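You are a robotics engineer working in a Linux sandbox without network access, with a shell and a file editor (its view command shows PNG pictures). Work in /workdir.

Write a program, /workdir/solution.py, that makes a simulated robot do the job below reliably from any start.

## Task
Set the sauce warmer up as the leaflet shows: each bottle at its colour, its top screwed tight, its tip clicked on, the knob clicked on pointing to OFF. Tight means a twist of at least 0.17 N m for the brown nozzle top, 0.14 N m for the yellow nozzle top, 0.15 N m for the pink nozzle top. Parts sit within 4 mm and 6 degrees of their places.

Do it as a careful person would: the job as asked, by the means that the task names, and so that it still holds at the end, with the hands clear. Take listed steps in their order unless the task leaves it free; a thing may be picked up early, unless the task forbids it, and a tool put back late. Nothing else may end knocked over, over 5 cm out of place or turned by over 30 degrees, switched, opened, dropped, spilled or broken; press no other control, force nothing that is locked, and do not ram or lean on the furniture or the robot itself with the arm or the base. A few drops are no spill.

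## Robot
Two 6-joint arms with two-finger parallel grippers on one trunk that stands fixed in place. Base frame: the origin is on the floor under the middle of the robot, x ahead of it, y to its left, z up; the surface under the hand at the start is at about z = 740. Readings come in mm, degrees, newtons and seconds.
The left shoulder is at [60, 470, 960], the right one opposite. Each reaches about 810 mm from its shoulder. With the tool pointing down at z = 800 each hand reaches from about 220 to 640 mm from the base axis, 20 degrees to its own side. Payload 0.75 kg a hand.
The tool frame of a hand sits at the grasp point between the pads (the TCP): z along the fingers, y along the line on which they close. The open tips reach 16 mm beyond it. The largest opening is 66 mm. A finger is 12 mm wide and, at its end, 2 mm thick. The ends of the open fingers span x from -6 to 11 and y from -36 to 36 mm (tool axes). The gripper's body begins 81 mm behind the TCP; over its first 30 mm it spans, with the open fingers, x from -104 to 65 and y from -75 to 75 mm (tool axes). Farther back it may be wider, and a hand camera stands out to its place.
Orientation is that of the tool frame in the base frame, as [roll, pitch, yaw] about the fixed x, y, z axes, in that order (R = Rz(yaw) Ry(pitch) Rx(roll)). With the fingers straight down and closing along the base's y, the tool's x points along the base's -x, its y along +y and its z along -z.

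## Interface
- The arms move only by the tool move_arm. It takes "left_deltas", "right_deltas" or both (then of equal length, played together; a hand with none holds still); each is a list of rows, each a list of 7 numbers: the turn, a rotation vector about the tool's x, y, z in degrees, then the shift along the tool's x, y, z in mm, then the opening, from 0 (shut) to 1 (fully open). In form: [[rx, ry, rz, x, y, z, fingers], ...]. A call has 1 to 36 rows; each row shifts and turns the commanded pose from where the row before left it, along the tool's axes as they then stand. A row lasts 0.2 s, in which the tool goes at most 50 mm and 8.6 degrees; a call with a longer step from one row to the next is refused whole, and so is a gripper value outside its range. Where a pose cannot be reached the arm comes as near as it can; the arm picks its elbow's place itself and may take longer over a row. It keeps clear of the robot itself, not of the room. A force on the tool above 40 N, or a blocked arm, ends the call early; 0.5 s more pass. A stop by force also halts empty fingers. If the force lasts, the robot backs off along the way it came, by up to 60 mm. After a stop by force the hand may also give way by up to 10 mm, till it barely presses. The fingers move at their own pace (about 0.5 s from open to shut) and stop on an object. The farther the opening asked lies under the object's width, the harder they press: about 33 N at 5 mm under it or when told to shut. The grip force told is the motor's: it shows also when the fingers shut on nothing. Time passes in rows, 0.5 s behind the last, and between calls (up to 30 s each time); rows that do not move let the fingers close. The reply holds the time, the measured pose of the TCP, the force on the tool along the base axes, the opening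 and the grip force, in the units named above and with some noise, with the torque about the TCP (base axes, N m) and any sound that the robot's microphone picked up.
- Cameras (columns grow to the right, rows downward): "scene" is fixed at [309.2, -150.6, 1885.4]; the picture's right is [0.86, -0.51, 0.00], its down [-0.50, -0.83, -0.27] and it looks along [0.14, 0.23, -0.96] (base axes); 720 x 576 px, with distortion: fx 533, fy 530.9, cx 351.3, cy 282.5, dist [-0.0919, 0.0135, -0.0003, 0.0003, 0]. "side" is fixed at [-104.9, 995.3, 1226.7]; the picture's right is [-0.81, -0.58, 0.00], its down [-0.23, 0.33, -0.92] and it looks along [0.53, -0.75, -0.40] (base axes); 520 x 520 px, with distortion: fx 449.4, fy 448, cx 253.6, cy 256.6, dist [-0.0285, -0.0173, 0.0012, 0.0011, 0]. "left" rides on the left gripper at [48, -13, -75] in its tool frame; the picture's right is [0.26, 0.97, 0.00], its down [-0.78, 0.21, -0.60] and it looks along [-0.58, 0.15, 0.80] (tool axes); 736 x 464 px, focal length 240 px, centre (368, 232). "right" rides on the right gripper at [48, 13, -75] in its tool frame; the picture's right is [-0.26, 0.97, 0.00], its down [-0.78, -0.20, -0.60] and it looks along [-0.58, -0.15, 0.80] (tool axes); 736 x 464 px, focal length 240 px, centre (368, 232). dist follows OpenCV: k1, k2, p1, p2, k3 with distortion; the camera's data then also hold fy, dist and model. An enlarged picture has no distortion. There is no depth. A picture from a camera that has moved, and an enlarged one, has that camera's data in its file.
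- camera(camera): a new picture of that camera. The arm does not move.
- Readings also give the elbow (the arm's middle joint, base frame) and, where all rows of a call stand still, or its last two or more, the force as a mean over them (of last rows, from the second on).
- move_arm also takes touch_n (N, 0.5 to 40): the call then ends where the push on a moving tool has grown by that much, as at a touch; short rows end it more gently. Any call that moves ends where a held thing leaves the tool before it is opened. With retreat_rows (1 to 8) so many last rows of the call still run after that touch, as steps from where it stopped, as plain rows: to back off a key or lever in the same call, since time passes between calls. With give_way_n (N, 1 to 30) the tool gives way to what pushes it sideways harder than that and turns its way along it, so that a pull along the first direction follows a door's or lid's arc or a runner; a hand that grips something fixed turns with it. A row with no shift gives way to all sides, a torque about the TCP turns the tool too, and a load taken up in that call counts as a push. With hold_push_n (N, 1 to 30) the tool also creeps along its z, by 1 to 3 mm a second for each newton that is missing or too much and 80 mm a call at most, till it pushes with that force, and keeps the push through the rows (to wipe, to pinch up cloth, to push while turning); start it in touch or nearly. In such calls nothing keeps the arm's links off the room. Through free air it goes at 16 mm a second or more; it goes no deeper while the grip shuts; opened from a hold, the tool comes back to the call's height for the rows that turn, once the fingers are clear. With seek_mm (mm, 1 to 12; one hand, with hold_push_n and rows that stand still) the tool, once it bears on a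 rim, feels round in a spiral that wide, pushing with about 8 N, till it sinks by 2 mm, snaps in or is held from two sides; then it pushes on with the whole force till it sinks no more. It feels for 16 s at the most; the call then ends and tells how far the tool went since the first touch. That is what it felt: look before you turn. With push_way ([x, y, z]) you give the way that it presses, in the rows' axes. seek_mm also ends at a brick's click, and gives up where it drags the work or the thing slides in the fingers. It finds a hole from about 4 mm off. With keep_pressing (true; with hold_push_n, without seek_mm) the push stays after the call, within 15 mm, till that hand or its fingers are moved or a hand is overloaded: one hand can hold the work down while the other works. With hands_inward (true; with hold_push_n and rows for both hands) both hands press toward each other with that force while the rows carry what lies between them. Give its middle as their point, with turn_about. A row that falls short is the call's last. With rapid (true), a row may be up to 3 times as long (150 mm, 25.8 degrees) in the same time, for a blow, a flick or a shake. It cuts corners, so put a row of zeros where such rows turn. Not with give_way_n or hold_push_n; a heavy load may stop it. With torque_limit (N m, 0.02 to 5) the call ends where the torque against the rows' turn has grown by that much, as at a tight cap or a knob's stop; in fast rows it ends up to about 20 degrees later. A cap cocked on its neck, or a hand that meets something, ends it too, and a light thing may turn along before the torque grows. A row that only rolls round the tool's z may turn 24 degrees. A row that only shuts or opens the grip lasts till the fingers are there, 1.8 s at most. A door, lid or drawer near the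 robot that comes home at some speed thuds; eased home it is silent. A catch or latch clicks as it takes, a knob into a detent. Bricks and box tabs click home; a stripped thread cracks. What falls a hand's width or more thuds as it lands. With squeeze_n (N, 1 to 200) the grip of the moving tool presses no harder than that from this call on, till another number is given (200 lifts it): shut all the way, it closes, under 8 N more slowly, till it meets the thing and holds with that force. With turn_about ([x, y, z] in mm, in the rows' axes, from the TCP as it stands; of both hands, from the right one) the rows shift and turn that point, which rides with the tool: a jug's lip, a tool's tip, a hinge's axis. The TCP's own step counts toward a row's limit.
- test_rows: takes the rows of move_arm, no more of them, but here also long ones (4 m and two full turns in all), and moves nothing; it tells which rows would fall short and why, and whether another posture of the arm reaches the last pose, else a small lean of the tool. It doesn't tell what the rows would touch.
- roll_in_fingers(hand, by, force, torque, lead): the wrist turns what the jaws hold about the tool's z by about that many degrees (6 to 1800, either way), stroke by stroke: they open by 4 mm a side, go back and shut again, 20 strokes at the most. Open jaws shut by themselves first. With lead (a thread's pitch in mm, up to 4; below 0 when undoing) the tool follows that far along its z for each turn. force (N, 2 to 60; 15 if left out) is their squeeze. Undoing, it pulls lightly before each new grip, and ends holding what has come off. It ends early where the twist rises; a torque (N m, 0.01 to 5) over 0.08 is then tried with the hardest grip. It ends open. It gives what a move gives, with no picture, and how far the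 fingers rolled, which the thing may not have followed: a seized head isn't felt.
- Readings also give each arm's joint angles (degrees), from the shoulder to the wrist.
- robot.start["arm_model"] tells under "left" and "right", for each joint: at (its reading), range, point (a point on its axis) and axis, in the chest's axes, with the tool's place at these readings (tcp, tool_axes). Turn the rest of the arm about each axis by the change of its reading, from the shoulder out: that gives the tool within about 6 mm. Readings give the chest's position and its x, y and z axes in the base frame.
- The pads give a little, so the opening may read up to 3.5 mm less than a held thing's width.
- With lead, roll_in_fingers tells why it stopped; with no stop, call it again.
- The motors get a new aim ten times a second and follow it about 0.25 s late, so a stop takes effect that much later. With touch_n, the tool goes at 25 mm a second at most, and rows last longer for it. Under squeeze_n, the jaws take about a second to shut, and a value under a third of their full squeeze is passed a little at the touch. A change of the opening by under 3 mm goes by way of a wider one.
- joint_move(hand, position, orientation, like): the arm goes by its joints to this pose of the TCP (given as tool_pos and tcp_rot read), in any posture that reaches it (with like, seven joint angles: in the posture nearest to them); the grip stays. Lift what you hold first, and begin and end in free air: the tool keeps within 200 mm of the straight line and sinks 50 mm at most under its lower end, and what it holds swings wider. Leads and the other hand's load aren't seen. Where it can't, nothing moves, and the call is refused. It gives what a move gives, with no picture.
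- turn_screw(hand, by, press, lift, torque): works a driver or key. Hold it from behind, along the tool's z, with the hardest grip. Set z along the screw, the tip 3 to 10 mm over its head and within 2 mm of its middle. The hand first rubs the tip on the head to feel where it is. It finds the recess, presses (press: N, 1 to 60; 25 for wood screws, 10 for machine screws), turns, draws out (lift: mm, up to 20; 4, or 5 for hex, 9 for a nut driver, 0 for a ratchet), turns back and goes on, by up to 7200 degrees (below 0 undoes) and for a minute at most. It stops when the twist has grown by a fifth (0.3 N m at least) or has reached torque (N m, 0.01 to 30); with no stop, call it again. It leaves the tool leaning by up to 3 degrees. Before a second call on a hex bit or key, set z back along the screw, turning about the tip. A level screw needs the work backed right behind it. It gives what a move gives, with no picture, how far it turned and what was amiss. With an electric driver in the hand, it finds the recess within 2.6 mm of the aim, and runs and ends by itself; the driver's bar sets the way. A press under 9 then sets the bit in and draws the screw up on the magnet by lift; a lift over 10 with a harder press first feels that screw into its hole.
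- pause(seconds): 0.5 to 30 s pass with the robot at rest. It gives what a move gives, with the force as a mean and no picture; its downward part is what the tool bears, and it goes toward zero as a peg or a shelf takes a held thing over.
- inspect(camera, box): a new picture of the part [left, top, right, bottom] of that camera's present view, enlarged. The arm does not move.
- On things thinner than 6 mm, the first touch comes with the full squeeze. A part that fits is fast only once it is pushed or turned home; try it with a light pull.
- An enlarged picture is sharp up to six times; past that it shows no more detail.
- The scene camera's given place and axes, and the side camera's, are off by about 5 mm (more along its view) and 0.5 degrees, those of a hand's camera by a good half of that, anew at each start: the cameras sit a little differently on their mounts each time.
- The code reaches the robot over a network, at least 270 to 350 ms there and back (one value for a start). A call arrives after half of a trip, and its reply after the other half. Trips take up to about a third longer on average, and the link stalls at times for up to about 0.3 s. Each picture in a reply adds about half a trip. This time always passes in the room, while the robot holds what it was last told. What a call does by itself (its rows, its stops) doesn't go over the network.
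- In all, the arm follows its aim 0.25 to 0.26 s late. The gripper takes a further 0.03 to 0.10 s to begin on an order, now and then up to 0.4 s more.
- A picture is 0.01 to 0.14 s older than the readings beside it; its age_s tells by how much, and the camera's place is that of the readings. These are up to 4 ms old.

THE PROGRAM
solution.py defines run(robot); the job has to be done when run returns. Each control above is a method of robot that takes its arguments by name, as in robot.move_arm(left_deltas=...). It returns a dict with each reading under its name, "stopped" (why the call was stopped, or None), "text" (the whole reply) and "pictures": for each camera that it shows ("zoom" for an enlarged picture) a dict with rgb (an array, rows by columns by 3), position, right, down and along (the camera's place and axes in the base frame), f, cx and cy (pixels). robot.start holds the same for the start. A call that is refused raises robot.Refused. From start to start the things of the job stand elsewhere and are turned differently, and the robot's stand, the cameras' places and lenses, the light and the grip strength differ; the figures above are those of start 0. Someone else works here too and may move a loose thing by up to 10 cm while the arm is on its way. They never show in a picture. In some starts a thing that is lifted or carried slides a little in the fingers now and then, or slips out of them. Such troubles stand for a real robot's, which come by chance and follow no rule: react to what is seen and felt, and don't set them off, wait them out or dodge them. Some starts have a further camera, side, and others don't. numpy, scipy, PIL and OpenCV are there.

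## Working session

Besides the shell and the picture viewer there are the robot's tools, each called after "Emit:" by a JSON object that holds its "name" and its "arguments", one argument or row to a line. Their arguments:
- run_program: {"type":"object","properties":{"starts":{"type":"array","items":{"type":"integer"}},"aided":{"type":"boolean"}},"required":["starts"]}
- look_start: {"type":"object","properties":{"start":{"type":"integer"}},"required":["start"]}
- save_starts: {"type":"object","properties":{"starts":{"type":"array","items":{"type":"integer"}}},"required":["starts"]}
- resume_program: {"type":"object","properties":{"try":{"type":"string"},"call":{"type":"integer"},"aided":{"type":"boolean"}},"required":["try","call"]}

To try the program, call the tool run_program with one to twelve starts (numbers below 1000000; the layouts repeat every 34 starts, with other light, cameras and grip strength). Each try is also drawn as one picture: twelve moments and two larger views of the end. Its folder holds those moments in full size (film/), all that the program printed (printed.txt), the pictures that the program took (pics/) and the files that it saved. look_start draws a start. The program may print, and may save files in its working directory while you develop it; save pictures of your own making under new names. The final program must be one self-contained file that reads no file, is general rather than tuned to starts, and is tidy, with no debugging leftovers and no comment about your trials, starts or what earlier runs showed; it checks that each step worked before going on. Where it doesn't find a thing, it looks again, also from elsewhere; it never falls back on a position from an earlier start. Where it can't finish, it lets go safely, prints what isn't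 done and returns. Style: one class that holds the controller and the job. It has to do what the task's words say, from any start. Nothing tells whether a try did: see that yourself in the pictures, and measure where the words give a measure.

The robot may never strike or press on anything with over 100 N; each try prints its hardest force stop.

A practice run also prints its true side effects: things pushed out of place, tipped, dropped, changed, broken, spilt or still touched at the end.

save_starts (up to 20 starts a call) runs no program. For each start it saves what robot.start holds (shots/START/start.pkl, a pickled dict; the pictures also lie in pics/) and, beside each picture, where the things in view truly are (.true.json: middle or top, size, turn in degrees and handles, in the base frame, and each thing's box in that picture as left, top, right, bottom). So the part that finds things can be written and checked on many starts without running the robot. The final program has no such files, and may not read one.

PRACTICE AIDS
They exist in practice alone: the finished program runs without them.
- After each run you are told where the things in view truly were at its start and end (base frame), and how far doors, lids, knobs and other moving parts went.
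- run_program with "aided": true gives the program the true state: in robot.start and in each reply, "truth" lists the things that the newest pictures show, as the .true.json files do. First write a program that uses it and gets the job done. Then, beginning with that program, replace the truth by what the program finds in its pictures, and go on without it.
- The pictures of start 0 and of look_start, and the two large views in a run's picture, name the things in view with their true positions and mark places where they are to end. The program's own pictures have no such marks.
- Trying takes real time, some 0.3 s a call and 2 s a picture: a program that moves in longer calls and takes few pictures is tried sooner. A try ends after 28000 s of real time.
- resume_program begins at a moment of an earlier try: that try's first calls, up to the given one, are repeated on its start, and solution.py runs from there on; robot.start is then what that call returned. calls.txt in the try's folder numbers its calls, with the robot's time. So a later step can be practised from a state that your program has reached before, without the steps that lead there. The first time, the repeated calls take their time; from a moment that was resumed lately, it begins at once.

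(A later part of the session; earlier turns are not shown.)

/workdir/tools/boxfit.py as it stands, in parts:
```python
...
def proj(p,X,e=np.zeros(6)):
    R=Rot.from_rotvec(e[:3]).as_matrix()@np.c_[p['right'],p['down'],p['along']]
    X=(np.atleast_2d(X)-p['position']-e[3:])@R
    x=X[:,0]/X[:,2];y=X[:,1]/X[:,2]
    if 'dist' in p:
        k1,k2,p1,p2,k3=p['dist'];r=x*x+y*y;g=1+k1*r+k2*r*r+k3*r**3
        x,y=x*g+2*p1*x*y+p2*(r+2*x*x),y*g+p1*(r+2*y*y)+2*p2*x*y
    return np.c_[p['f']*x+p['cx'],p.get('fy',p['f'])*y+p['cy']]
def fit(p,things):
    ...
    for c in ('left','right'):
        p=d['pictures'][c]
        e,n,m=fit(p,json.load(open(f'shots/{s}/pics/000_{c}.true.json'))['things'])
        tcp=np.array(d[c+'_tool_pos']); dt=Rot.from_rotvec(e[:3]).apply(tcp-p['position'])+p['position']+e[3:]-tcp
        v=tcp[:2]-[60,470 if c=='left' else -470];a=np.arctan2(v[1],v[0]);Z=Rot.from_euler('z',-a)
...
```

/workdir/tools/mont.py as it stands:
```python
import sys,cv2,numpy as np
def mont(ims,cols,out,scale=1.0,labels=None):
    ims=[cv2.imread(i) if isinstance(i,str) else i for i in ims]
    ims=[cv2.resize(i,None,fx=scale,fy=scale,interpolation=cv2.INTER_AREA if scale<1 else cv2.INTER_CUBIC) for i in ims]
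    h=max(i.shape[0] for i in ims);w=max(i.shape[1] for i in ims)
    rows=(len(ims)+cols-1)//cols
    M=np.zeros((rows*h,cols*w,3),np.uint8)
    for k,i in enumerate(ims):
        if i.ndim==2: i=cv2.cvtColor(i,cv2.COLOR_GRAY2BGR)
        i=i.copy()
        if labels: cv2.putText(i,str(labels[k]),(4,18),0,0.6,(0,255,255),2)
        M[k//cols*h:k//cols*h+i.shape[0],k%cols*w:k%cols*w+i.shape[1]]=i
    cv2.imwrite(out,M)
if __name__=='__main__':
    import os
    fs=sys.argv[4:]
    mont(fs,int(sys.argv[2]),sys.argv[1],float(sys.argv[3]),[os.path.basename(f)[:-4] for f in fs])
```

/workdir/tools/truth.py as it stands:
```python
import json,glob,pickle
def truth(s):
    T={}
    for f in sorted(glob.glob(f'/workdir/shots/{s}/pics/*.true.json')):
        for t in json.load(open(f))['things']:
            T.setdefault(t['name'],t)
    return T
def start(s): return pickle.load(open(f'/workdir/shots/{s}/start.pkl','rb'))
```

```bash
cd /workdir; mkdir -p src; cat > src/a_kin.py <<'E'
import math

import cv2
import numpy as np
from scipy.optimize import least_squares
from scipy.spatial.transform import Rotation

# ----------------------------------------------------------------------------------------------
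# Poses (4 x 4, mm) and the arm's kinematics (joint angles in radians, the left arm unmirrored)
# ----------------------------------------------------------------------------------------------
HANDS = ("left", "right")
SHOULDER = {"left": np.array([60.0, 470.0, 960.0]), "right": np.array([60.0, -470.0, 960.0])}
UPPER_ARM, UPPER_BEND, FOREARM, HAND_LENGTH = 305.85, math.radians(11.23), 300.0, 199.8
JOINT_LOW = np.radians([-170, -100, 6, -170, -100, -170])
JOINT_HIGH = np.radians([170, 69, 172, 170, 123, 170])
FULL_OPENING = 66.0
UP = np.array([0.0, 0.0, 1.0])
DEG = math.pi / 180


def unit(v):
    return v / np.maximum(np.linalg.norm(v, axis=-1, keepdims=True), 1e-12)


def wrap(angle, period=2 * math.pi):
    return (angle + period / 2) % period - period / 2


def rot(vector):
    return cv2.Rodrigues(np.asarray(vector, float))[0]


def rotvec(matrix):
    return Rotation.from_matrix(matrix).as_rotvec()


def rot_y(angle):
    c, s = math.cos(angle), math.sin(angle)
    return np.array([[c, 0, s], [0, 1, 0], [-s, 0, c]])


def rot_z(angle):
    c, s = math.cos(angle), math.sin(angle)
    return np.array([[c, -s, 0], [s, c, 0], [0, 0, 1]])


def pose(position=(0, 0, 0), rotation=None):
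    T = np.eye(4)
    T[:3, 3] = position
    if rotation is not None:
        T[:3, :3] = rotation
    return T


def inv(T):
    return pose(-T[:3, :3].T @ T[:3, 3], T[:3, :3].T)


def apply(T, points):
    return np.asarray(points, float) @ T[:3, :3].T + T[:3, 3]


def shifted(T, by):
    return pose(T[:3, 3] + by, T[:3, :3])


def yaw_of(T):
    return math.atan2(T[1, 0], T[0, 0])


def forward(hand, q, with_axes=False):
    """Tool pose for joint angles; with_axes also gives each joint's axis and a point on it."""
    waist = rot_z(q[0])
    elbow = SHOULDER[hand] + UPPER_ARM * (waist @ rot_y(q[1] + UPPER_BEND))[:, 2]
    fore = waist @ rot_y(q[1] + q[2]) @ rot_z(q[3])
    wrist = elbow + FOREARM * fore[:, 2]
    tool = fore @ rot_y(q[4]) @ rot_z(q[5])
    T = pose(wrist + HAND_LENGTH * tool[:, 2], tool)
    if not with_axes:
        return T
    axes = np.array([UP, waist[:, 1], waist[:, 1], fore[:, 2], fore[:, 1], tool[:, 2]])
    return T, axes, np.array([SHOULDER[hand], SHOULDER[hand], elbow, wrist, wrist, wrist])


def jacobian(hand, q):
    T, axes, points = forward(hand, q, True)
    return np.vstack([np.cross(axes, T[:3, 3] - points).T, axes.T])


def inverse(hand, T):
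    """Joint angles (elbow up, wrist bent down) for a tool pose, or None when out of reach."""
    wrist = T[:3, 3] - HAND_LENGTH * T[:3, 2] - SHOULDER[hand]
    cosine = (wrist @ wrist - UPPER_ARM ** 2 - FOREARM ** 2) / (2 * UPPER_ARM * FOREARM)
    if abs(cosine) > 1:
        return None
    bend = math.acos(cosine)
    lean = math.atan2(math.hypot(wrist[0], wrist[1]), wrist[2])
    lean -= math.atan2(FOREARM * math.sin(bend), UPPER_ARM + FOREARM * cosine)
    q = [math.atan2(wrist[1], wrist[0]), lean - UPPER_BEND, bend + UPPER_BEND]
    R = (rot_z(q[0]) @ rot_y(q[1] + q[2])).T @ T[:3, :3]
    return np.array(q + [math.atan2(R[1, 2], R[0, 2]), math.acos(np.clip(R[2, 2], -1, 1)),
                         math.atan2(R[2, 1], -R[2, 0])])


def tool_down(heading, tilt=0.0, towards=None):
    """Tool axes with the fingers down and the camera looking along `heading`; with `tilt` the
    fingers point out by that much in the direction `towards`."""
    towards = heading if towards is None else towards
    return rot_z(towards) @ rot_y(-tilt) @ rot_z(heading - towards) @ rot_y(math.pi)
E
cat > tools/dev.py <<'E'
import sys,pickle,time,atexit
sys.path.insert(0,'/workdir/src')
from a_kin import *
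class Log:
    def __init__(s,robot):
        s.r=robot;s.start=robot.start;s.Refused=robot.Refused;s.f=open('log.pkl','wb');s.n=0;s.put('start',{},robot.start)
    def put(s,n,k,r):
        r=dict(r)
        if r.get('pictures'): r['pictures']={c:{a:(b if a!='rgb' else cv2.imencode('.png',b)[1]) for a,b in p.items()} for c,p in r['pictures'].items()}
        pickle.dump((n,k,r),s.f);s.f.flush()
    def note(s,**k): pickle.dump(('note',k,{}),s.f);s.f.flush()
    def __getattr__(s,n):
        def f(**k):
            s.n+=1
            r=getattr(s.r,n)(**k);s.put(n,k,r);return r
        return f
def load(d,pics=True):
    f=open(d+'/log.pkl','rb');L=[]
    while 1:
        try: n,k,r=pickle.load(f)
        except Exception: break
        if pics:
            for p in (r.get('pictures') or {}).values(): p['rgb']=cv2.imdecode(p['rgb'],1)
        L.append((n,k,r))
    return L
def read(r,h): return pose(r[h+'_tool_pos'],Rotation.from_euler('xyz',r[h+'_tcp_rot'],degrees=True).as_matrix())
class Simple:
    def __init__(s,robot):
        s.r=Log(robot);s.last=robot.start;s.cmd={h:read(robot.start,h) for h in HANDS};s.g={h:1 for h in HANDS}
    def go(s,h,T,**k):
        a=inverse(h,s.cmd[h]);b=inverse(h,T)
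        n=1
        while 1:
            P=[s.cmd[h]]+[forward(h,a+(b-a)*i/n) for i in range(1,n+1)]
            D=[inv(P[i])@P[i+1] for i in range(n)]
            rows=np.array([[*np.degrees(rotvec(d[:3,:3])),*d[:3,3],s.g[h]] for d in D])
            if np.linalg.norm(rows[:,:3],axis=1).max()<8.3 and np.linalg.norm(rows[:,3:6],axis=1).max()<40: break
            n+=1
        rows=rows.tolist()+[[0]*6+[s.g[h]]]*2
        for i in range(0,len(rows),36):
            s.last=s.r.move_arm(**{h+'_deltas':rows[i:i+36]},**k)
            if s.last['stopped']: print('STOP',s.last['stopped'])
        s.cmd[h]=T;s.r.note(hand=h,cmd=T)
        return s.last
E
cat > solution.py <<'E'
import sys; sys.path.insert(0,'/workdir/tools')
from dev import *
def run(robot):
    S=Simple(robot);rng=np.random.default_rng(1)
    T={t['name']:t for t in robot.start['truth']}
    def ok(h,P):
        q=inverse(h,P)
        return q is not None and (q>JOINT_LOW).all() and (q<JOINT_HIGH).all() and q[2]>35*DEG and q[4]>20*DEG
    def views(h,c,n,zs,dist,spread):
        k=0
        while k<n:
            v=np.array(c[:2])-SHOULDER[h][:2]
            hd=math.atan2(v[1],v[0])+rng.uniform(-1,1)*spread*DEG
            p=np.r_[c[:2],rng.uniform(*zs)]+rot_z(hd)@[rng.uniform(*dist),rng.uniform(-50,50),0]
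            P=pose(p,tool_down(hd,rng.uniform(-20,15)*DEG,hd+rng.uniform(-.7,.7)))
            if not ok(h,P) or (p[0]>560 and -150<p[1]<480) or p[0]<230: continue
            S.go(h,P);S.r.camera(camera=h);S.r.inspect(camera=h,box=[184,0,552,232]);k+=1
    S.go('right',pose([280,-400,1050],tool_down(0)))
    views('left',T['warmer housing']['centre'],24,(910,1060),(-60,10),110)
    views('left',T['bottle plate']['centre'],6,(880,960),(-60,10),110)
    views('left',T['water pan']['centre'],6,(880,980),(-60,10),110)
    S.go('left',pose([280,560,1050],tool_down(0)))
    views('right',[450,-130],24,(950,1060),(-80,60),110)
    S.go('right',pose([280,-500,1050],tool_down(0)))
    S.r.camera(camera='scene')
E
```

```text
(no output)
```

Emit:
{"name": "run_program", "arguments": {
  "starts": [0,24],
  "aided": true
}}

```text
start 0: the program ran to its end; ended at 301 s after 184 calls; force stops 0; side effects: none; picture: runs/005_start0/film.png
truly, at the start (base frame, mm): warmer housing middle [480.0, 181.0, 788.0], turned -91.0 degrees; water pan middle [602.0, 556.0, 782.0], turned -104.0 degrees; bottle plate middle [396.0, 563.0, 757.0], turned -94.0 degrees; brown squeeze bottle middle [605.0, -130.0, 814.0], turned 21.0 degrees; yellow squeeze bottle middle [568.0, -42.0, 814.0], turned 8.0 degrees; pink squeeze bottle middle [497.0, -132.0, 814.0], turned -178.0 degrees; brown nozzle top middle [483.0, -60.0, 761.0], turned -94.0 degrees; brown tip cap middle [259.0, -49.0, 749.0], turned 19.0 degrees; yellow nozzle top middle [367.0, -36.0, 761.0], turned 70.0 degrees; yellow tip cap middle [407.0, -311.0, 749.0], turned -104.0 degrees; pink nozzle top middle [505.0, -207.0, 761.0], turned -98.0 degrees; pink tip cap middle [347.0, 275.0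, 749.0], turned 74.0 degrees; thermostat knob middle [337.0, 138.0, 753.0], turned 79.0 degrees; leaflet middle [721.0, 179.0, 873.0], turned -90.0 degrees
truly, at the end (base frame, mm): warmer housing middle [480.0, 181.0, 788.0], turned -91.0 degrees; water pan middle [602.0, 556.0, 782.0], turned -104.0 degrees; bottle plate middle [396.0, 563.0, 757.0], turned -94.0 degrees; brown squeeze bottle middle [605.0, -130.0, 814.0], turned 21.0 degrees; yellow squeeze bottle middle [568.0, -42.0, 814.0], turned 8.0 degrees; pink squeeze bottle middle [497.0, -132.0, 814.0], turned -178.0 degrees; brown nozzle top middle [483.0, -60.0, 761.0], turned -94.0 degrees; brown tip cap middle [259.0, -49.0, 749.0], turned 19.0 degrees; yellow nozzle top middle [367.0, -36.0, 761.0], turned 70.0 degrees; yellow tip cap middle [407.0, -311.0, 749.0], turned -104.0 degrees; pink nozzle top middle [505.0, -207.0, 761.0], turned -98.0 degrees; pink tip cap middle [347.0, 275.0, 749.0], turned 74.0 degrees; thermostat knob middle [337.0, 138.0, 753.0], turned 79.0 degrees

start 24: the program ran to its end; ended at 288 s after 184 calls; force stops 0; side effects: none; picture: runs/005_start24/film.png
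truly, at the start (base frame, mm): warmer housing middle [416.0, 221.0, 788.0], turned -90.0 degrees; water pan middle [585.0, 566.0, 782.0], turned -47.0 degrees; bottle plate middle [338.0, 517.0, 757.0], turned -54.0 degrees; brown squeeze bottle middle [689.0, -190.0, 814.0], turned -93.0 degrees; yellow squeeze bottle middle [521.0, -1.0, 814.0], turned -61.0 degrees; pink squeeze bottle middle [590.0, -118.0, 814.0], turned -102.0 degrees; brown nozzle top middle [411.0, -46.0, 761.0], turned -147.0 degrees; brown tip cap middle [340.0, -162.0, 749.0], turned 172.0 degrees; yellow nozzle top middle [290.0, -130.0, 761.0], turned 164.0 degrees; yellow tip cap middle [513.0, 89.0, 749.0], turned 35.0 degrees; pink nozzle top middle [512.0, -254.0, 761.0], turned 158.0 degrees; pink tip cap middle [337.0, 19.0, 749.0], turned 139.0 degrees; thermostat knob middle [281.0, -5.0, 753.0], turned 17.0 degrees
truly, at the end (base frame, mm): warmer housing middle [416.0, 221.0, 788.0], turned -90.0 degrees; water pan middle [585.0, 566.0, 782.0], turned -47.0 degrees; bottle plate middle [338.0, 517.0, 757.0], turned -54.0 degrees; brown squeeze bottle middle [689.0, -190.0, 814.0], turned -93.0 degrees; yellow squeeze bottle middle [521.0, -1.0, 814.0], turned -61.0 degrees; pink squeeze bottle middle [590.0, -118.0, 814.0], turned -102.0 degrees; brown nozzle top middle [411.0, -46.0, 761.0], turned -147.0 degrees; brown tip cap middle [340.0, -162.0, 749.0], turned 172.0 degrees; yellow nozzle top middle [290.0, -130.0, 761.0], turned 164.0 degrees; yellow tip cap middle [513.0, 89.0, 749.0], turned 35.0 degrees; pink nozzle top middle [512.0, -254.0, 761.0], turned 158.0 degrees; pink tip cap middle [337.0, 19.0, 749.0], turned 139.0 degrees; thermostat knob middle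 [281.0, -5.0, 753.0], turned 17.0 degrees
```

```bash
cd /workdir; ls -l --time-style=full-iso runs/005_start*/log.pkl; P=runs/005_start0/pics; python3 tools/mont.py view/a.png 3 0.85 $(ls $P/*left.png | sed -n '2p;3p;5p;8p;27p;29p;33p;35p') $(ls $P/*right.png | sed -n '3p')
```

```text
-rw-r--r-- 1 agent agent 58736303 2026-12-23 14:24:48.074434342 +0000 runs/005_start0/log.pkl
-rw-r--r-- 1 agent agent 56152419 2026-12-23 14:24:41.782434097 +0000 runs/005_start24/log.pkl
```

View /workdir/view/a.png

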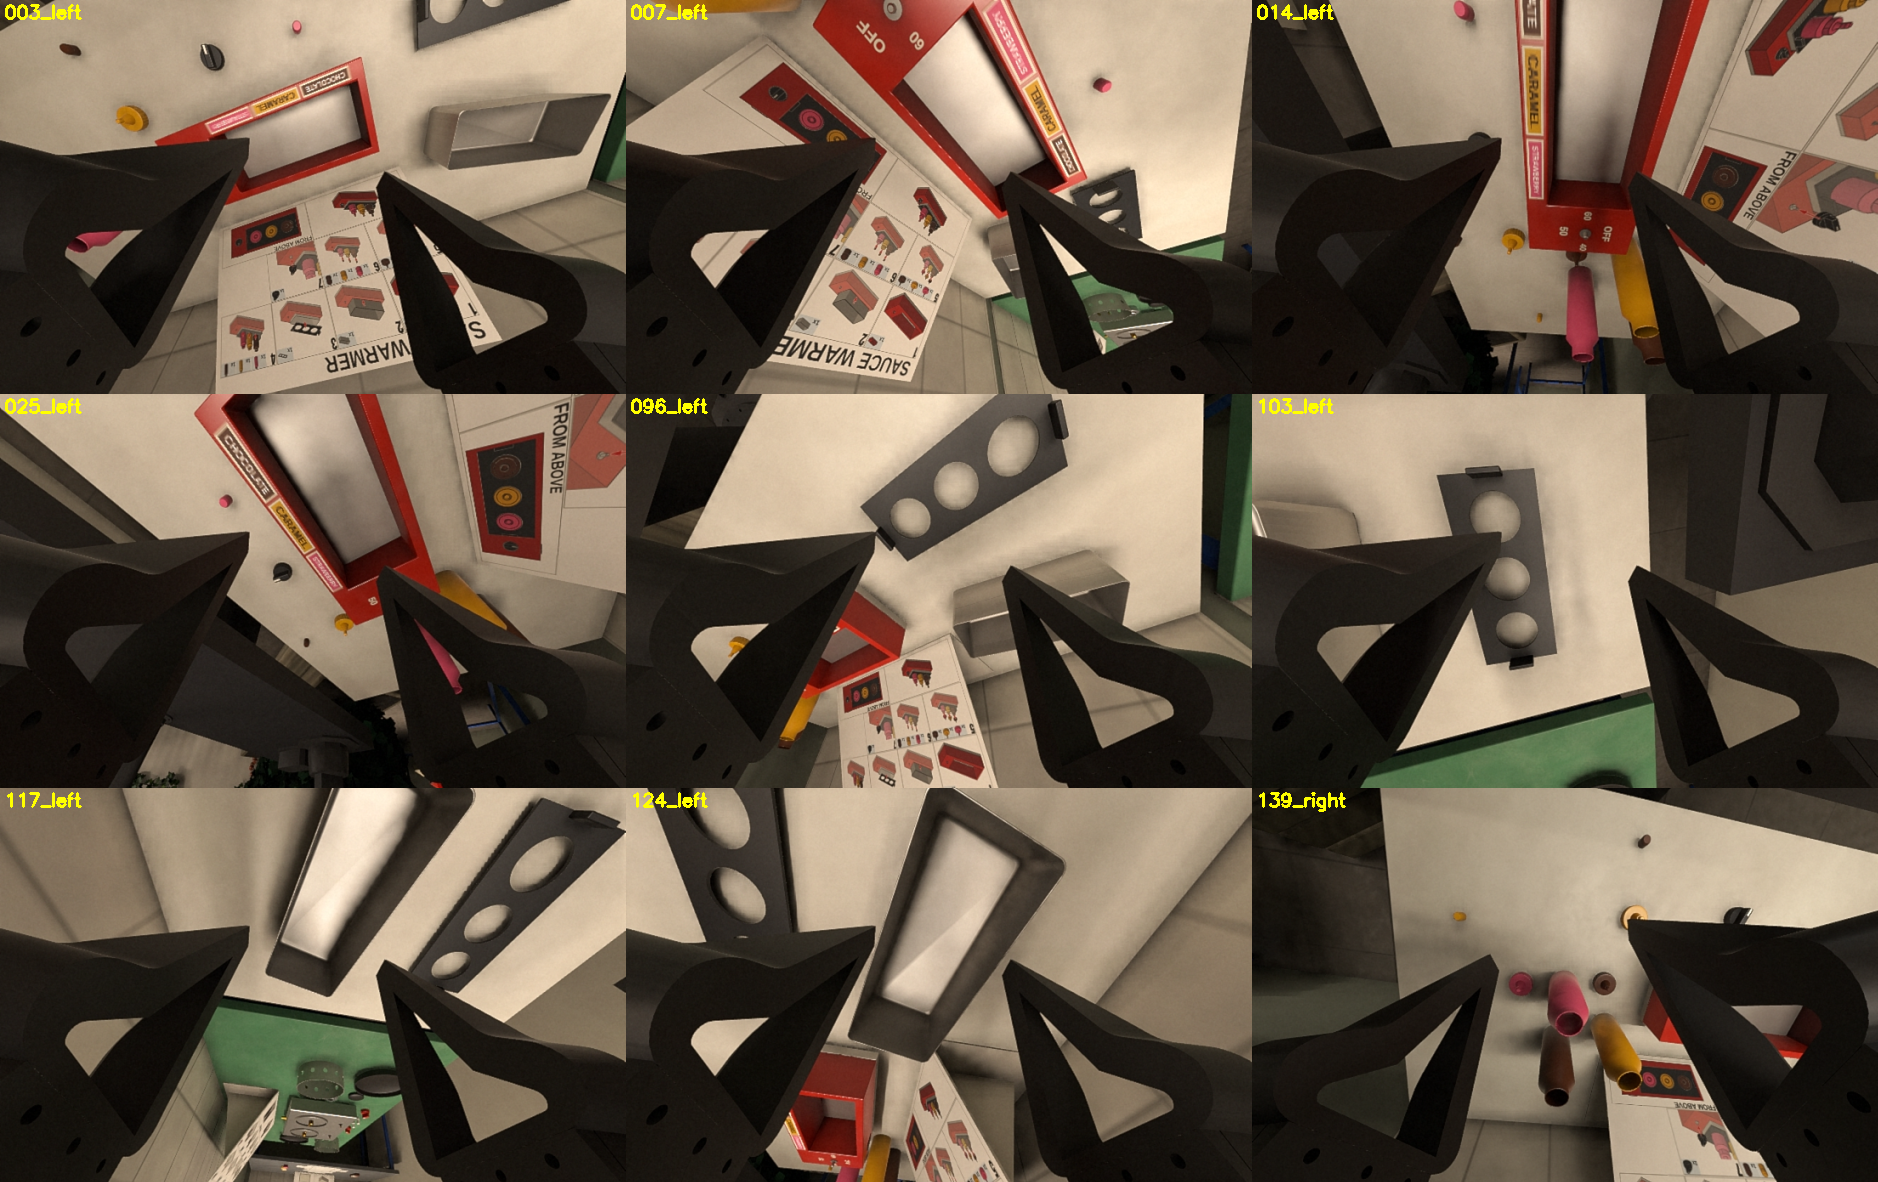

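```bash
cd /workdir; cat > tools/servo.py <<'E'
import sys; sys.path.insert(0,'/workdir/tools')
from dev import *
np.set_printoptions(precision=2,suppress=True,linewidth=200)
for d in ('runs/005_start0','runs/005_start24'):
    L=load(d,False)
    for h in HANDS:
        E=[];TAU=[];DQ=[];JR=[];prev=None;Q=[]
        for i,(n,k,r) in enumerate(L):
            if n=='note' and k['hand']==h:
                r=L[i-1][2];q=inverse(h,read(r,h));c=inverse(h,k['cmd'])
                J=jacobian(h,q);w=np.r_[np.array(r[h+'_mean force'])/1000,r[h+'_torque']]
                j=np.array(r[h+'_joint angles'])[[0,1,3,4,5,6]]*([-1,1,1,-1,1,-1] if h=='left' else 1)
                if prev is not None: E.append(np.degrees(c-q));TAU.append(-J.T@w);DQ.append(np.degrees(c-prev));JR.append(j-np.degrees(q));Q.append(q)
                prev=c
        E,TAU,DQ,JR=map(np.array,(E,TAU,DQ,JR))
        print(d,h,'joint reading - IK',JR.mean(0),JR.std(0))
        for j in range(6):
            m=abs(DQ[:,j])>2;A=np.c_[np.sign(DQ[m,j]),np.ones(m.sum())];x=np.linalg.lstsq(A,E[m,j],rcond=None)[0]
            B=np.c_[TAU[:,j],np.ones(len(E))];y=np.linalg.lstsq(B,E[:,j],rcond=None)[0]
            print('  j',j,'band,bias',x,'sd %.3f'%(A@x-E[m,j]).std(),' deg/Nm,off',y.round(3).tolist(),'sd %.3f'%(B@y-E[:,j]).std(),'tau %.2f'%abs(TAU[m,j]).mean())
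E
python3 tools/servo.py; python3 - <<'E'
import sys; sys.path.insert(0,'/workdir/tools')
from dev import *
from mont import mont
ims=[]
for d in ('runs/005_start0','runs/005_start24'):
    L=load(d)
    for h in HANDS:
        A=np.array([r['pictures'][h]['rgb'] for n,k,r in L if n=='camera' and k['camera']==h])
        m=(A.mean(0)/255)**.5*255
        ims.append(cv2.resize(m[130:330,200:540,::-1].astype(np.uint8),None,fx=2.5,fy=2.5,interpolation=cv2.INTER_CUBIC))
mont(ims,2,'view/a.png')
E
```

```text
runs/005_start0 left joint reading - IK [-0.    0.02 -0.    0.   -0.01  0.05] [0.04 0.05 0.08 0.06 0.06 0.05]
  j 0 band,bias [ 0.06 -0.16] sd 0.225  deg/Nm,off [0.132, -0.144] sd 0.217 tau 0.37
  j 1 band,bias [ 0.88 -0.66] sd 0.406  deg/Nm,off [-0.126, -0.863] sd 0.913 tau 1.52
  j 2 band,bias [0.26 0.21] sd 0.470  deg/Nm,off [0.043, 0.21] sd 0.484 tau 4.15
  j 3 band,bias [0.12 0.52] sd 0.425  deg/Nm,off [0.544, 0.494] sd 0.435 tau 0.13
  j 4 band,bias [ 0.09 -0.2 ] sd 0.327  deg/Nm,off [0.003, -0.194] sd 0.334 tau 2.81
  j 5 band,bias [ 0.35 -0.26] sd 0.337  deg/Nm,off [6.116, -0.269] sd 0.399 tau 0.04
runs/005_start0 right joint reading - IK [ 0.01  0.02 -0.03  0.01  0.03 -0.03] [0.03 0.04 0.06 0.06 0.06 0.05]
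  j 0 band,bias [0.1  0.11] sd 0.168  deg/Nm,off [0.006, 0.125] sd 0.191 tau 0.46
  j 1 band,bias [ 0.87 -0.99] sd 0.317  deg/Nm,off [-0.418, -1.463] sd 0.673 tau 1.61
  j 2 band,bias [0.05 0.76] sd 0.461  deg/Nm,off [0.001, 0.761] sd 0.458 tau 4.57
  j 3 band,bias [ 0.08 -0.16] sd 0.110  deg/Nm,off [0.396, -0.185] sd 0.166 tau 0.15
  j 4 band,bias [-0.05 -0.49] sd 0.320  deg/Nm,off [0.044, -0.491] sd 0.268 tau 3.36
  j 5 band,bias [0.2  0.11] sd 0.182  deg/Nm,off [4.644, 0.1] sd 0.195 tau 0.04
runs/005_start24 left joint reading - IK [ 0.01  0.   -0.   -0.    0.01  0.05] [0.03 0.04 0.06 0.07 0.06 0.05]
  j 0 band,bias [ 0.13 -0.31] sd 0.195  deg/Nm,off [0.213, -0.25] sd 0.209 tau 0.38
  j 1 band,bias [ 0.98 -0.78] sd 0.377  deg/Nm,off [0.029, -0.876] sd 0.985 tau 1.27
  j 2 band,bias [0.35 0.01] sd 0.228  deg/Nm,off [0.078, 0.017] sd 0.244 tau 3.94
  j 3 band,bias [0.12 0.79] sd 0.396  deg/Nm,off [0.949, 0.72] sd 0.367 tau 0.15
  j 4 band,bias [0.19 0.03] sd 0.201  deg/Nm,off [0.001, 0.023] sd 0.277 tau 2.30
  j 5 band,bias [ 0.25 -0.53] sd 0.362  deg/Nm,off [4.129, -0.47] sd 0.407 tau 0.03
runs/005_start24 right joint reading - IK [-0.    0.01 -0.02  0.    0.   -0.04] [0.04 0.05 0.09 0.06 0.07 0.04]
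  j 0 band,bias [0.07 0.07] sd 0.104  deg/Nm,off [0.008, 0.076] sd 0.120 tau 0.41
  j 1 band,bias [ 0.89 -0.37] sd 0.289  deg/Nm,off [-0.631, -0.955] sd 0.545 tau 1.32
  j 2 band,bias [ 0.21 -0.19] sd 0.323  deg/Nm,off [0.048, -0.164] sd 0.342 tau 4.02
  j 3 band,bias [ 0.11 -0.22] sd 0.180  deg/Nm,off [0.632, -0.201] sd 0.183 tau 0.12
  j 4 band,bias [0.14 0.07] sd 0.241  deg/Nm,off [-0.018, 0.057] sd 0.270 tau 3.05
  j 5 band,bias [0.22 0.08] sd 0.155  deg/Nm,off [5.78, 0.073] sd 0.210 tau 0.03
```

View /workdir/view/a.png

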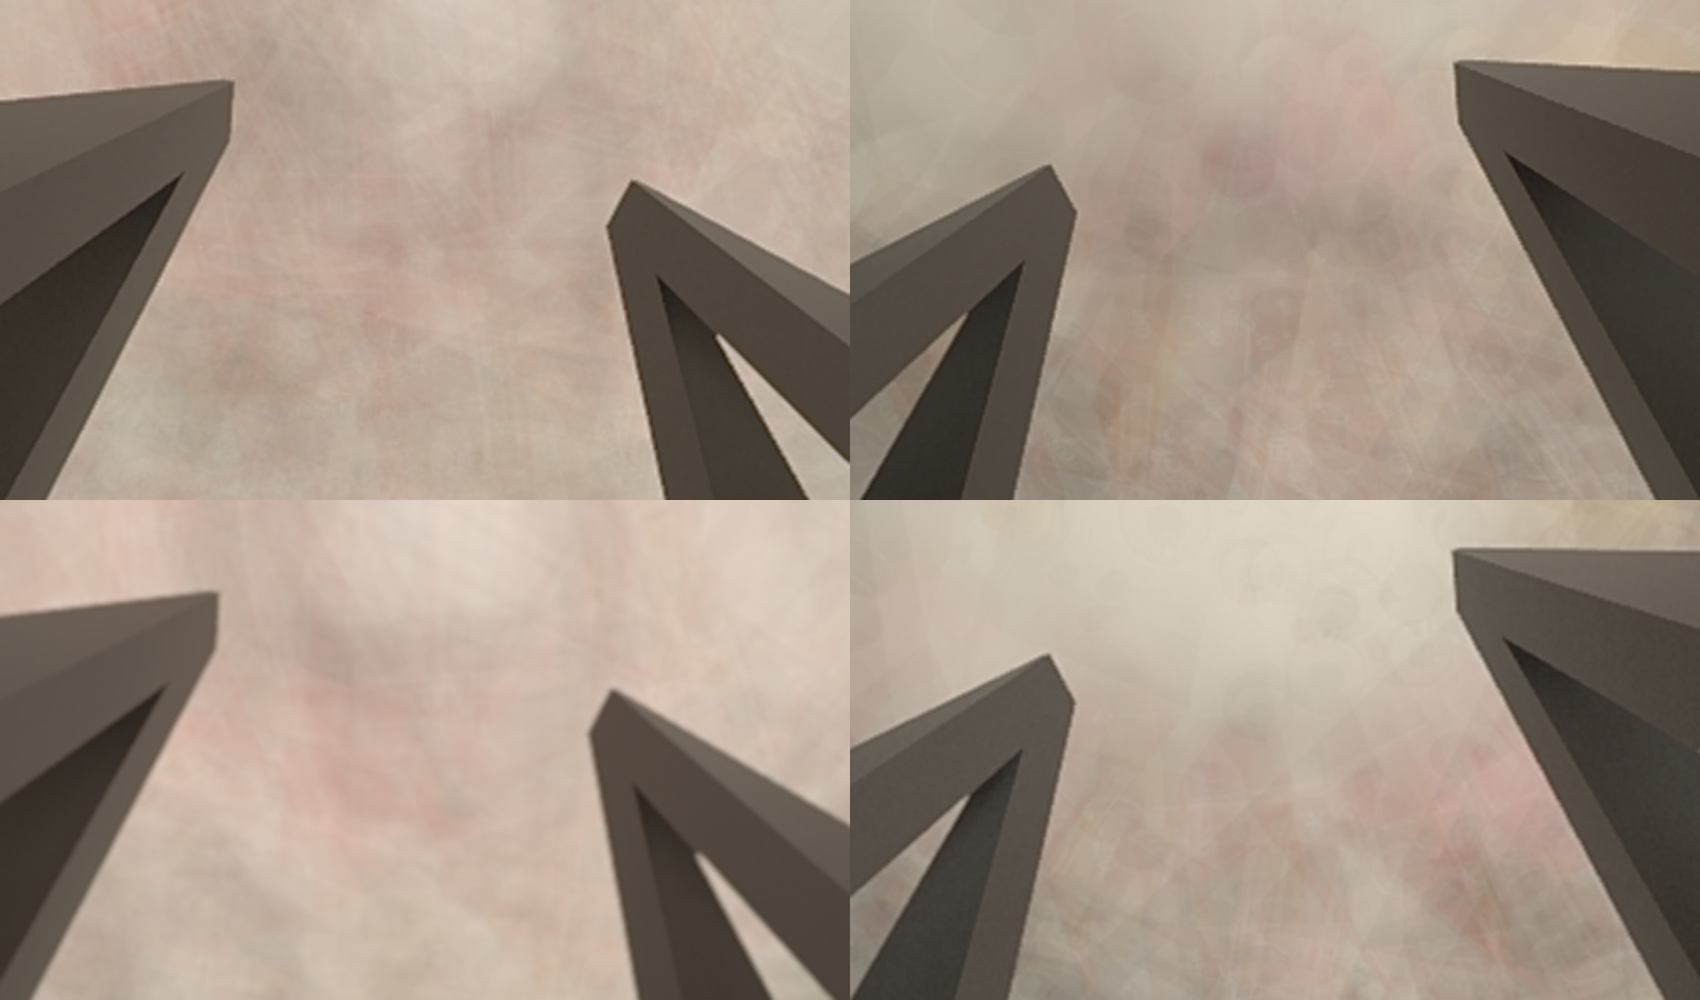

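```bash
cd /workdir; cat > tools/servo.py <<'E'
import sys; sys.path.insert(0,'/workdir/tools')
from dev import *
np.set_printoptions(precision=2,suppress=True,linewidth=200)
for d in ('runs/005_start0','runs/005_start24'):
    L=load(d,False)
    for h in HANDS:
        C=[];Q=[];F=[];M=[]
        for i,(n,k,r) in enumerate(L):
            if n=='note' and k['hand']==h:
                r=L[i-1][2];Q.append(inverse(h,read(r,h)));C.append(k['cmd']);F.append(r[h+'_mean force']);M.append(r[h+'_torque'])
        Q,F,M=map(np.array,(Q,F,M));QC=np.array([inverse(h,c) for c in C]);S=np.tanh(np.degrees(np.diff(QC,axis=0)))
        def err(x): 
            D=pose(x[3:6],rot(x[:3]*DEG));T0=read(L[0][2],h);D=T0@D@inv(T0)
            return np.degrees(np.array([inverse(h,D@c) for c in C])-Q)
        f=lambda x:(err(x)[1:]-S*x[6:12]-x[12:18]).ravel()
        x=least_squares(f,np.zeros(18),loss='soft_l1',f_scale=.1).x
        print(d,h,'D',x[:6],'\n band',x[6:12],'bias',x[12:],'sd',f(x).reshape(-1,6).std(0))
        E=err(x)
        t1=np.array([-jacobian(h,q)[:3].T@a/1000 for q,a in zip(Q,F)]);t2=np.array([-jacobian(h,q)[3:].T@a for q,a in zip(Q,M)])
        t3=[]
        for q,a in zip(Q,F):
            T,ax,pt=forward(h,q,True);t3.append(-np.cross(ax,pt[4]-pt)@a/1000)
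        t3=np.array(t3)
        for j in range(6):
            B=np.c_[t1[:,j],t2[:,j],t3[:,j],np.ones(len(E))];y=np.linalg.lstsq(B,E[:,j],rcond=1e-6)[0]
            print('  j',j,y,'sd %.3f'%(B@y-E[:,j]).std())
E
python3 tools/servo.py
```

```text
runs/005_start0 left D [ 0.56 -0.95 -0.03 -1.6   0.87 -9.84] 
 band [0.13 0.99 0.39 0.14 0.17 0.3 ] bias [ 0.08 -1.26 -0.74  0.27  0.36  0.06] sd [0.1  0.38 0.34 0.11 0.26 0.18]
  j 0 [0.03 0.18 0.37 0.07] sd 0.126
  j 1 [ 0.06  0.67  0.46 -0.9 ] sd 0.272
  j 2 [ 0.05  0.25  0.18 -0.79] sd 0.370
  j 3 [-0.07  1.3   0.    0.27] sd 0.120
  j 4 [0.   0.6  0.   0.37] sd 0.236
  j 5 [0.   4.79 0.   0.03] sd 0.257
runs/005_start0 right D [-0.59 -0.62  0.74 -2.23 -2.19 -7.65] 
 band [0.15 1.01 0.24 0.12 0.02 0.22] bias [-0.45 -1.56 -0.04 -0.12  0.02  0.33] sd [0.09 0.38 0.41 0.11 0.28 0.11]
  j 0 [ 0.    0.05  0.6  -0.44] sd 0.120
  j 1 [-0.02 -0.19  0.45 -1.24] sd 0.248
  j 2 [-0.03  0.8   0.42 -0.11] sd 0.379
  j 3 [-0.01  1.53  0.   -0.11] sd 0.103
  j 4 [0.04 0.45 0.   0.06] sd 0.257
  j 5 [0.   4.56 0.   0.31] sd 0.180
runs/005_start24 left D [ 1.04 -0.65  0.02  0.17  1.23 -8.1 ] 
 band [0.18 1.03 0.41 0.14 0.19 0.2 ] bias [-0.02 -1.33 -0.4   0.02  0.08 -0.03] sd [0.07 0.33 0.17 0.11 0.16 0.14]
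  j 0 [ 0.03  0.3   0.64 -0.02] sd 0.094
  j 1 [ 0.04  0.37  0.45 -0.98] sd 0.223
  j 2 [ 0.05  0.13  0.14 -0.36] sd 0.177
  j 3 [-0.22  1.45  0.    0.04] sd 0.122
  j 4 [0.01 0.6  0.   0.08] sd 0.162
  j 5 [ 0.    3.15  0.   -0.01] sd 0.206
runs/005_start24 right D [-0.63 -0.5  -0.45  3.22  2.99 -6.04] 
 band [0.1  1.02 0.41 0.11 0.27 0.22] bias [ 0.56 -0.71 -0.87 -0.02  0.33  0.14] sd [0.06 0.31 0.33 0.12 0.23 0.11]
  j 0 [0.01 0.05 0.36 0.55] sd 0.104
  j 1 [-0.12 -0.19  0.43 -0.54] sd 0.213
  j 2 [ 0.01  0.6   0.46 -0.81] sd 0.303
  j 3 [ 0.28  1.01  0.   -0.01] sd 0.134
  j 4 [-0.04  0.34  0.    0.29] sd 0.261
  j 5 [0.   5.24 0.   0.12] sd 0.212
```

```bash
cd /workdir; cat > tools/ortho0.py <<'E'
import sys; sys.path.insert(0,'/workdir/tools')
from boxfit import *
import cv2
from mont import mont
s=26;d=start(s);p=d['pictures']['scene'];th=json.load(open(f'shots/{s}/pics/000_scene.true.json'))['things']
e,n,m=fit(p,[t for t in th if t['name'].split()[-1] in('top','cap','bottle','knob')]);print(e,n,m)
T=truth(s)
def ortho(k,name,z,w,h,sc=4):
    z_=json.load(open(f'runs/003_start{s}/pics/{k}_zoom.json'));im=cv2.imread(f'runs/003_start{s}/pics/{k}_zoom.png')
    z_={a:np.array(b) for a,b in z_.items()};t=T[name]
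    X,Y=np.meshgrid(np.arange(-w,w,1/sc),-np.arange(-h,h,1/sc))
    P=Rot.from_euler('z',t['yaw'],degrees=True).apply(np.c_[X.ravel(),Y.ravel(),X.ravel()*0+z])+[*t['centre'][:2],740]
    uv=(proj(z_,P,e)-.5).astype(np.float32).reshape(*X.shape,2)
    o=cv2.remap(im,uv,None,cv2.INTER_CUBIC)
    for x in range(-w//20*20,w,20):
        cv2.putText(o,str(x),((x+w)*sc-10,12),0,.4,(255,255,0))
        for y in range(-h//20*20,h,20):
            cv2.circle(o,((x+w)*sc,(h-y)*sc),1,(255,255,0),-1); cv2.putText(o,str(y),(0,(h-y)*sc),0,.4,(255,255,0))
    return o
mont([ortho('001','warmer housing',82,170,80),ortho('003','bottle plate',13,170,60)],1,'view/a.png')
E
python3 tools/ortho0.py
```

```text
[-3.05673847e-03  1.15363652e-02  5.33791674e-03  4.60203368e+00
 -4.81347263e+00  6.59242834e+00] 10 0.35592887432454745
```

View /workdir/view/a.png

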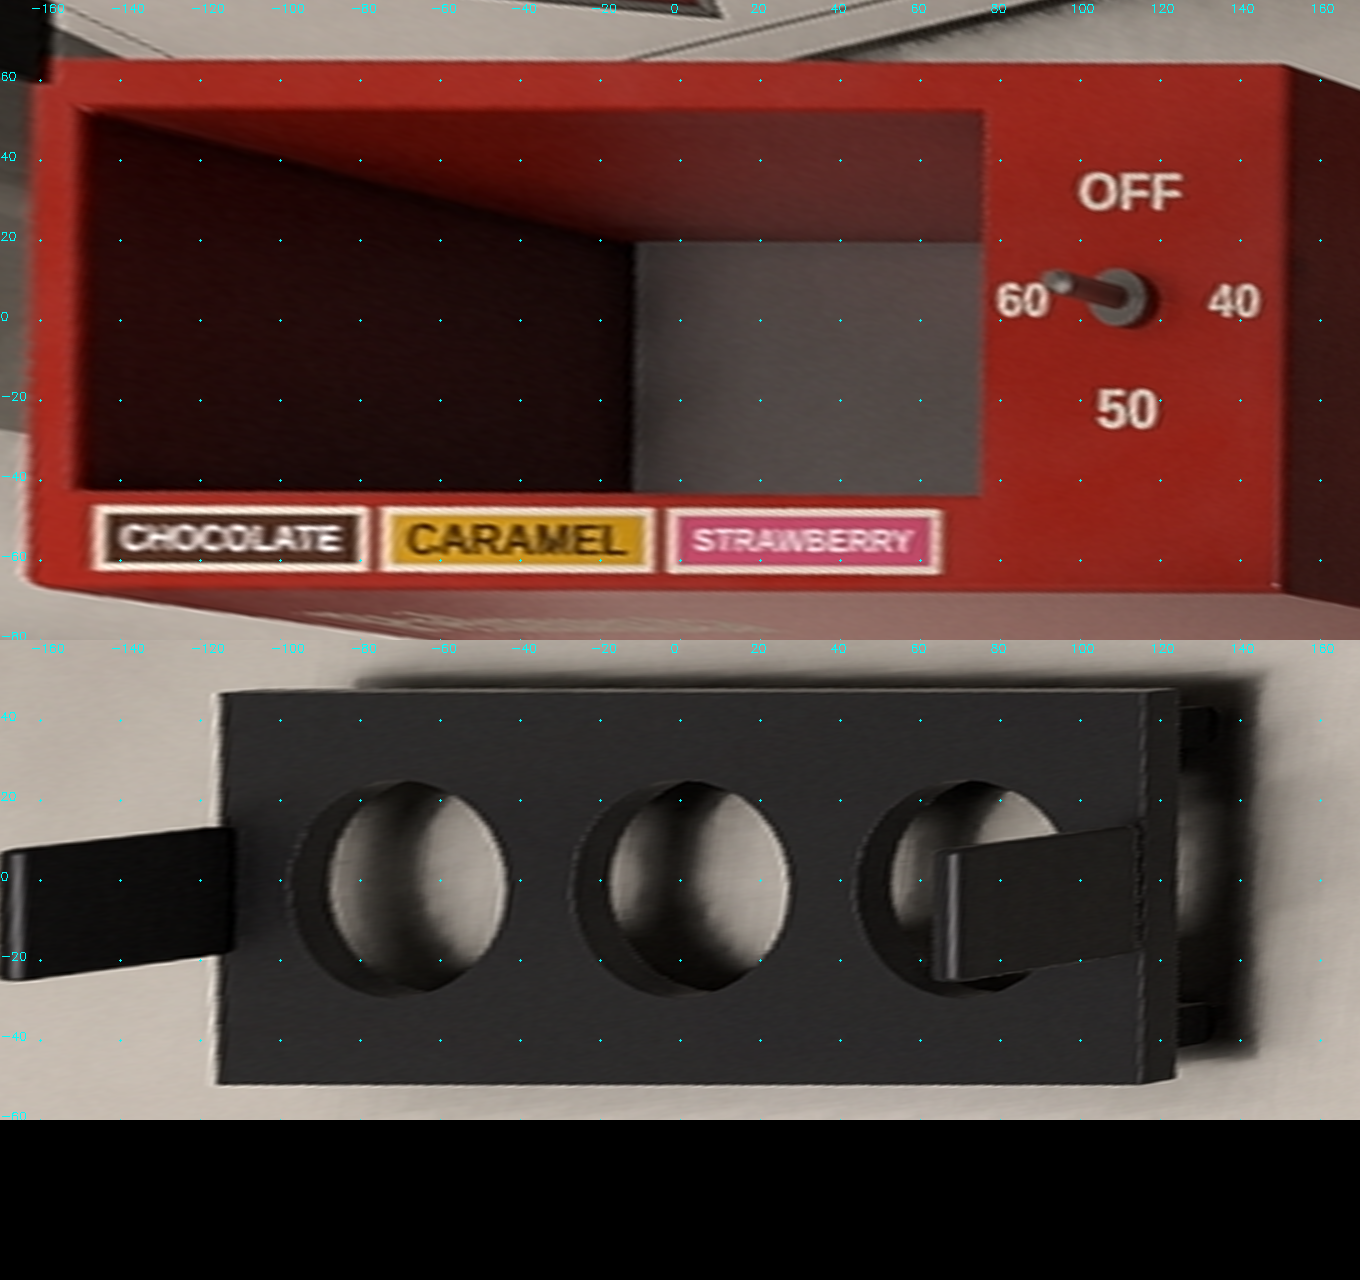

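```bash
cd /workdir; python3 - <<'E'
import sys; sys.path.insert(0,'/workdir/tools')
from dev import *
np.set_printoptions(precision=1,suppress=True,linewidth=200)
L=load('runs/005_start0');r=L[0][2]
for h,pts in (('left',{-33:[(233,81),(229,143),(0,190),(47,499)],33:[(632,180),(607,227),(849,345),(665,499)]}),('right',{-33:[(200,165),(227,212),(0,302),(165,499)],33:[(604,62),(609,124),(849,155),(807,499)]})):
    p=r['pictures'][h];C=inv(read(r,h))@pose(p['position'],np.c_[p['right'],p['down'],p['along']])
    print(h,C[:3,3],np.degrees(rotvec(C[:3,:3])))
    for y,P in pts.items():
        for u,v in P:
            d=C[:3,:3]@[(200+u/2.5-368)/240,(130+v/2.5-232)/240,1];print(y,C[:3,3]+d*(y-C[1,3])/d[1],end=' ')
        print()
    if h=='left':
      for y,u,v in ((-33,175,400),(-33,30,262),(33,492,440),(33,690,350)):
        d=C[:3,:3]@[(u-368)/240,(v-232)/240,1];print('base',C[:3,3]+d*(y-C[1,3])/d[1])
for h in HANDS:
    M=[];last=None
    for n,k,r in L:
        if h+'_tool_pos' in r: last=read(r,h)
        if n=='camera' and k['camera']==h:
            p=r['pictures'][h];C=inv(last)@pose(p['position'],np.c_[p['right'],p['down'],p['along']]);M.append(np.r_[C[:3,3],np.degrees(rotvec(C[:3,:3]))])
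    print(h,np.mean(M,0).round(2).tolist(),np.std(M,0).round(2).tolist())
from truth import start
for h in HANDS:
    M=[]
    for s in range(34):
        r=start(s);p=r['pictures'][h];C=inv(read(r,h))@pose(p['position'],np.c_[p['right'],p['down'],p['along']]);M.append(np.r_[C[:3,3],np.degrees(rotvec(C[:3,:3])),p['f'],p['cx'],p['cy'],'dist' in p,r['arm_model'][h]['point'][1]])
    print(h,np.mean(M,0).round(3).tolist(),np.std(M,0).round(2).tolist())
E
```

```text
left [ 48.  -12.5 -74.8] [-31.2 -24.1  72.5]
-33 [  5.5 -33.   20.9] -33 [ -6.4 -33.   21.7] -33 [ 22.8 -33.  -42.4] -33 [-11.  -33.  -43.5] 
33 [10.  33.  10.4] 33 [ 0.6 33.  10.2] 33 [ 21.3  33.  -37.7] 33 [ -9.   33.  -34.5] 
base [ -8.4 -33.  -58.5]
base [ 30.1 -33.  -62.3]
base [-13.4  33.  -59.2]
base [ 29.9  33.  -59.9]
right [ 47.1  13.1 -74.6] [-25.7 -33.4 100.8]
-33 [ 11.6 -33.   11.7] -33 [  2.  -33.   12.2] -33 [ 22.1 -33.  -33.4] -33 [ -8.8 -33.  -34.7] 
33 [ 8.6 33.  19.7] 33 [-2.3 33.  19.8] 33 [ 25.2  33.  -43.3] 33 [ -7.1  33.  -45.9] 
left [48.08, -12.67, -74.97, -31.17, -24.01, 72.46] [0.35, 0.33, 0.19, 0.05, 0.07, 0.04]
right [47.61, 12.76, -74.46, -25.71, -33.41, 100.81] [0.36, 0.75, 0.18, 0.06, 0.04, 0.04]
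left [47.977, -12.691, -74.962, -31.146, -23.976, 72.432, 239.9, 368.0, 232.0, 0.0, 60.0, 470.0, 0.0] [0.45, 0.36, 0.16, 0.06, 0.07, 0.05, 0.0, 0.0, 0.0, 0.0, 0.0, 0.0, 0.0]
right [47.982, 12.842, -74.262, -25.673, -33.356, 100.788, 239.9, 368.0, 232.0, 0.0, 60.0, -470.0, 0.0] [0.76, 0.79, 0.23, 0.07, 0.06, 0.05, 0.0, 0.0, 0.0, 0.0, 0.0, 0.0, 0.0]
```

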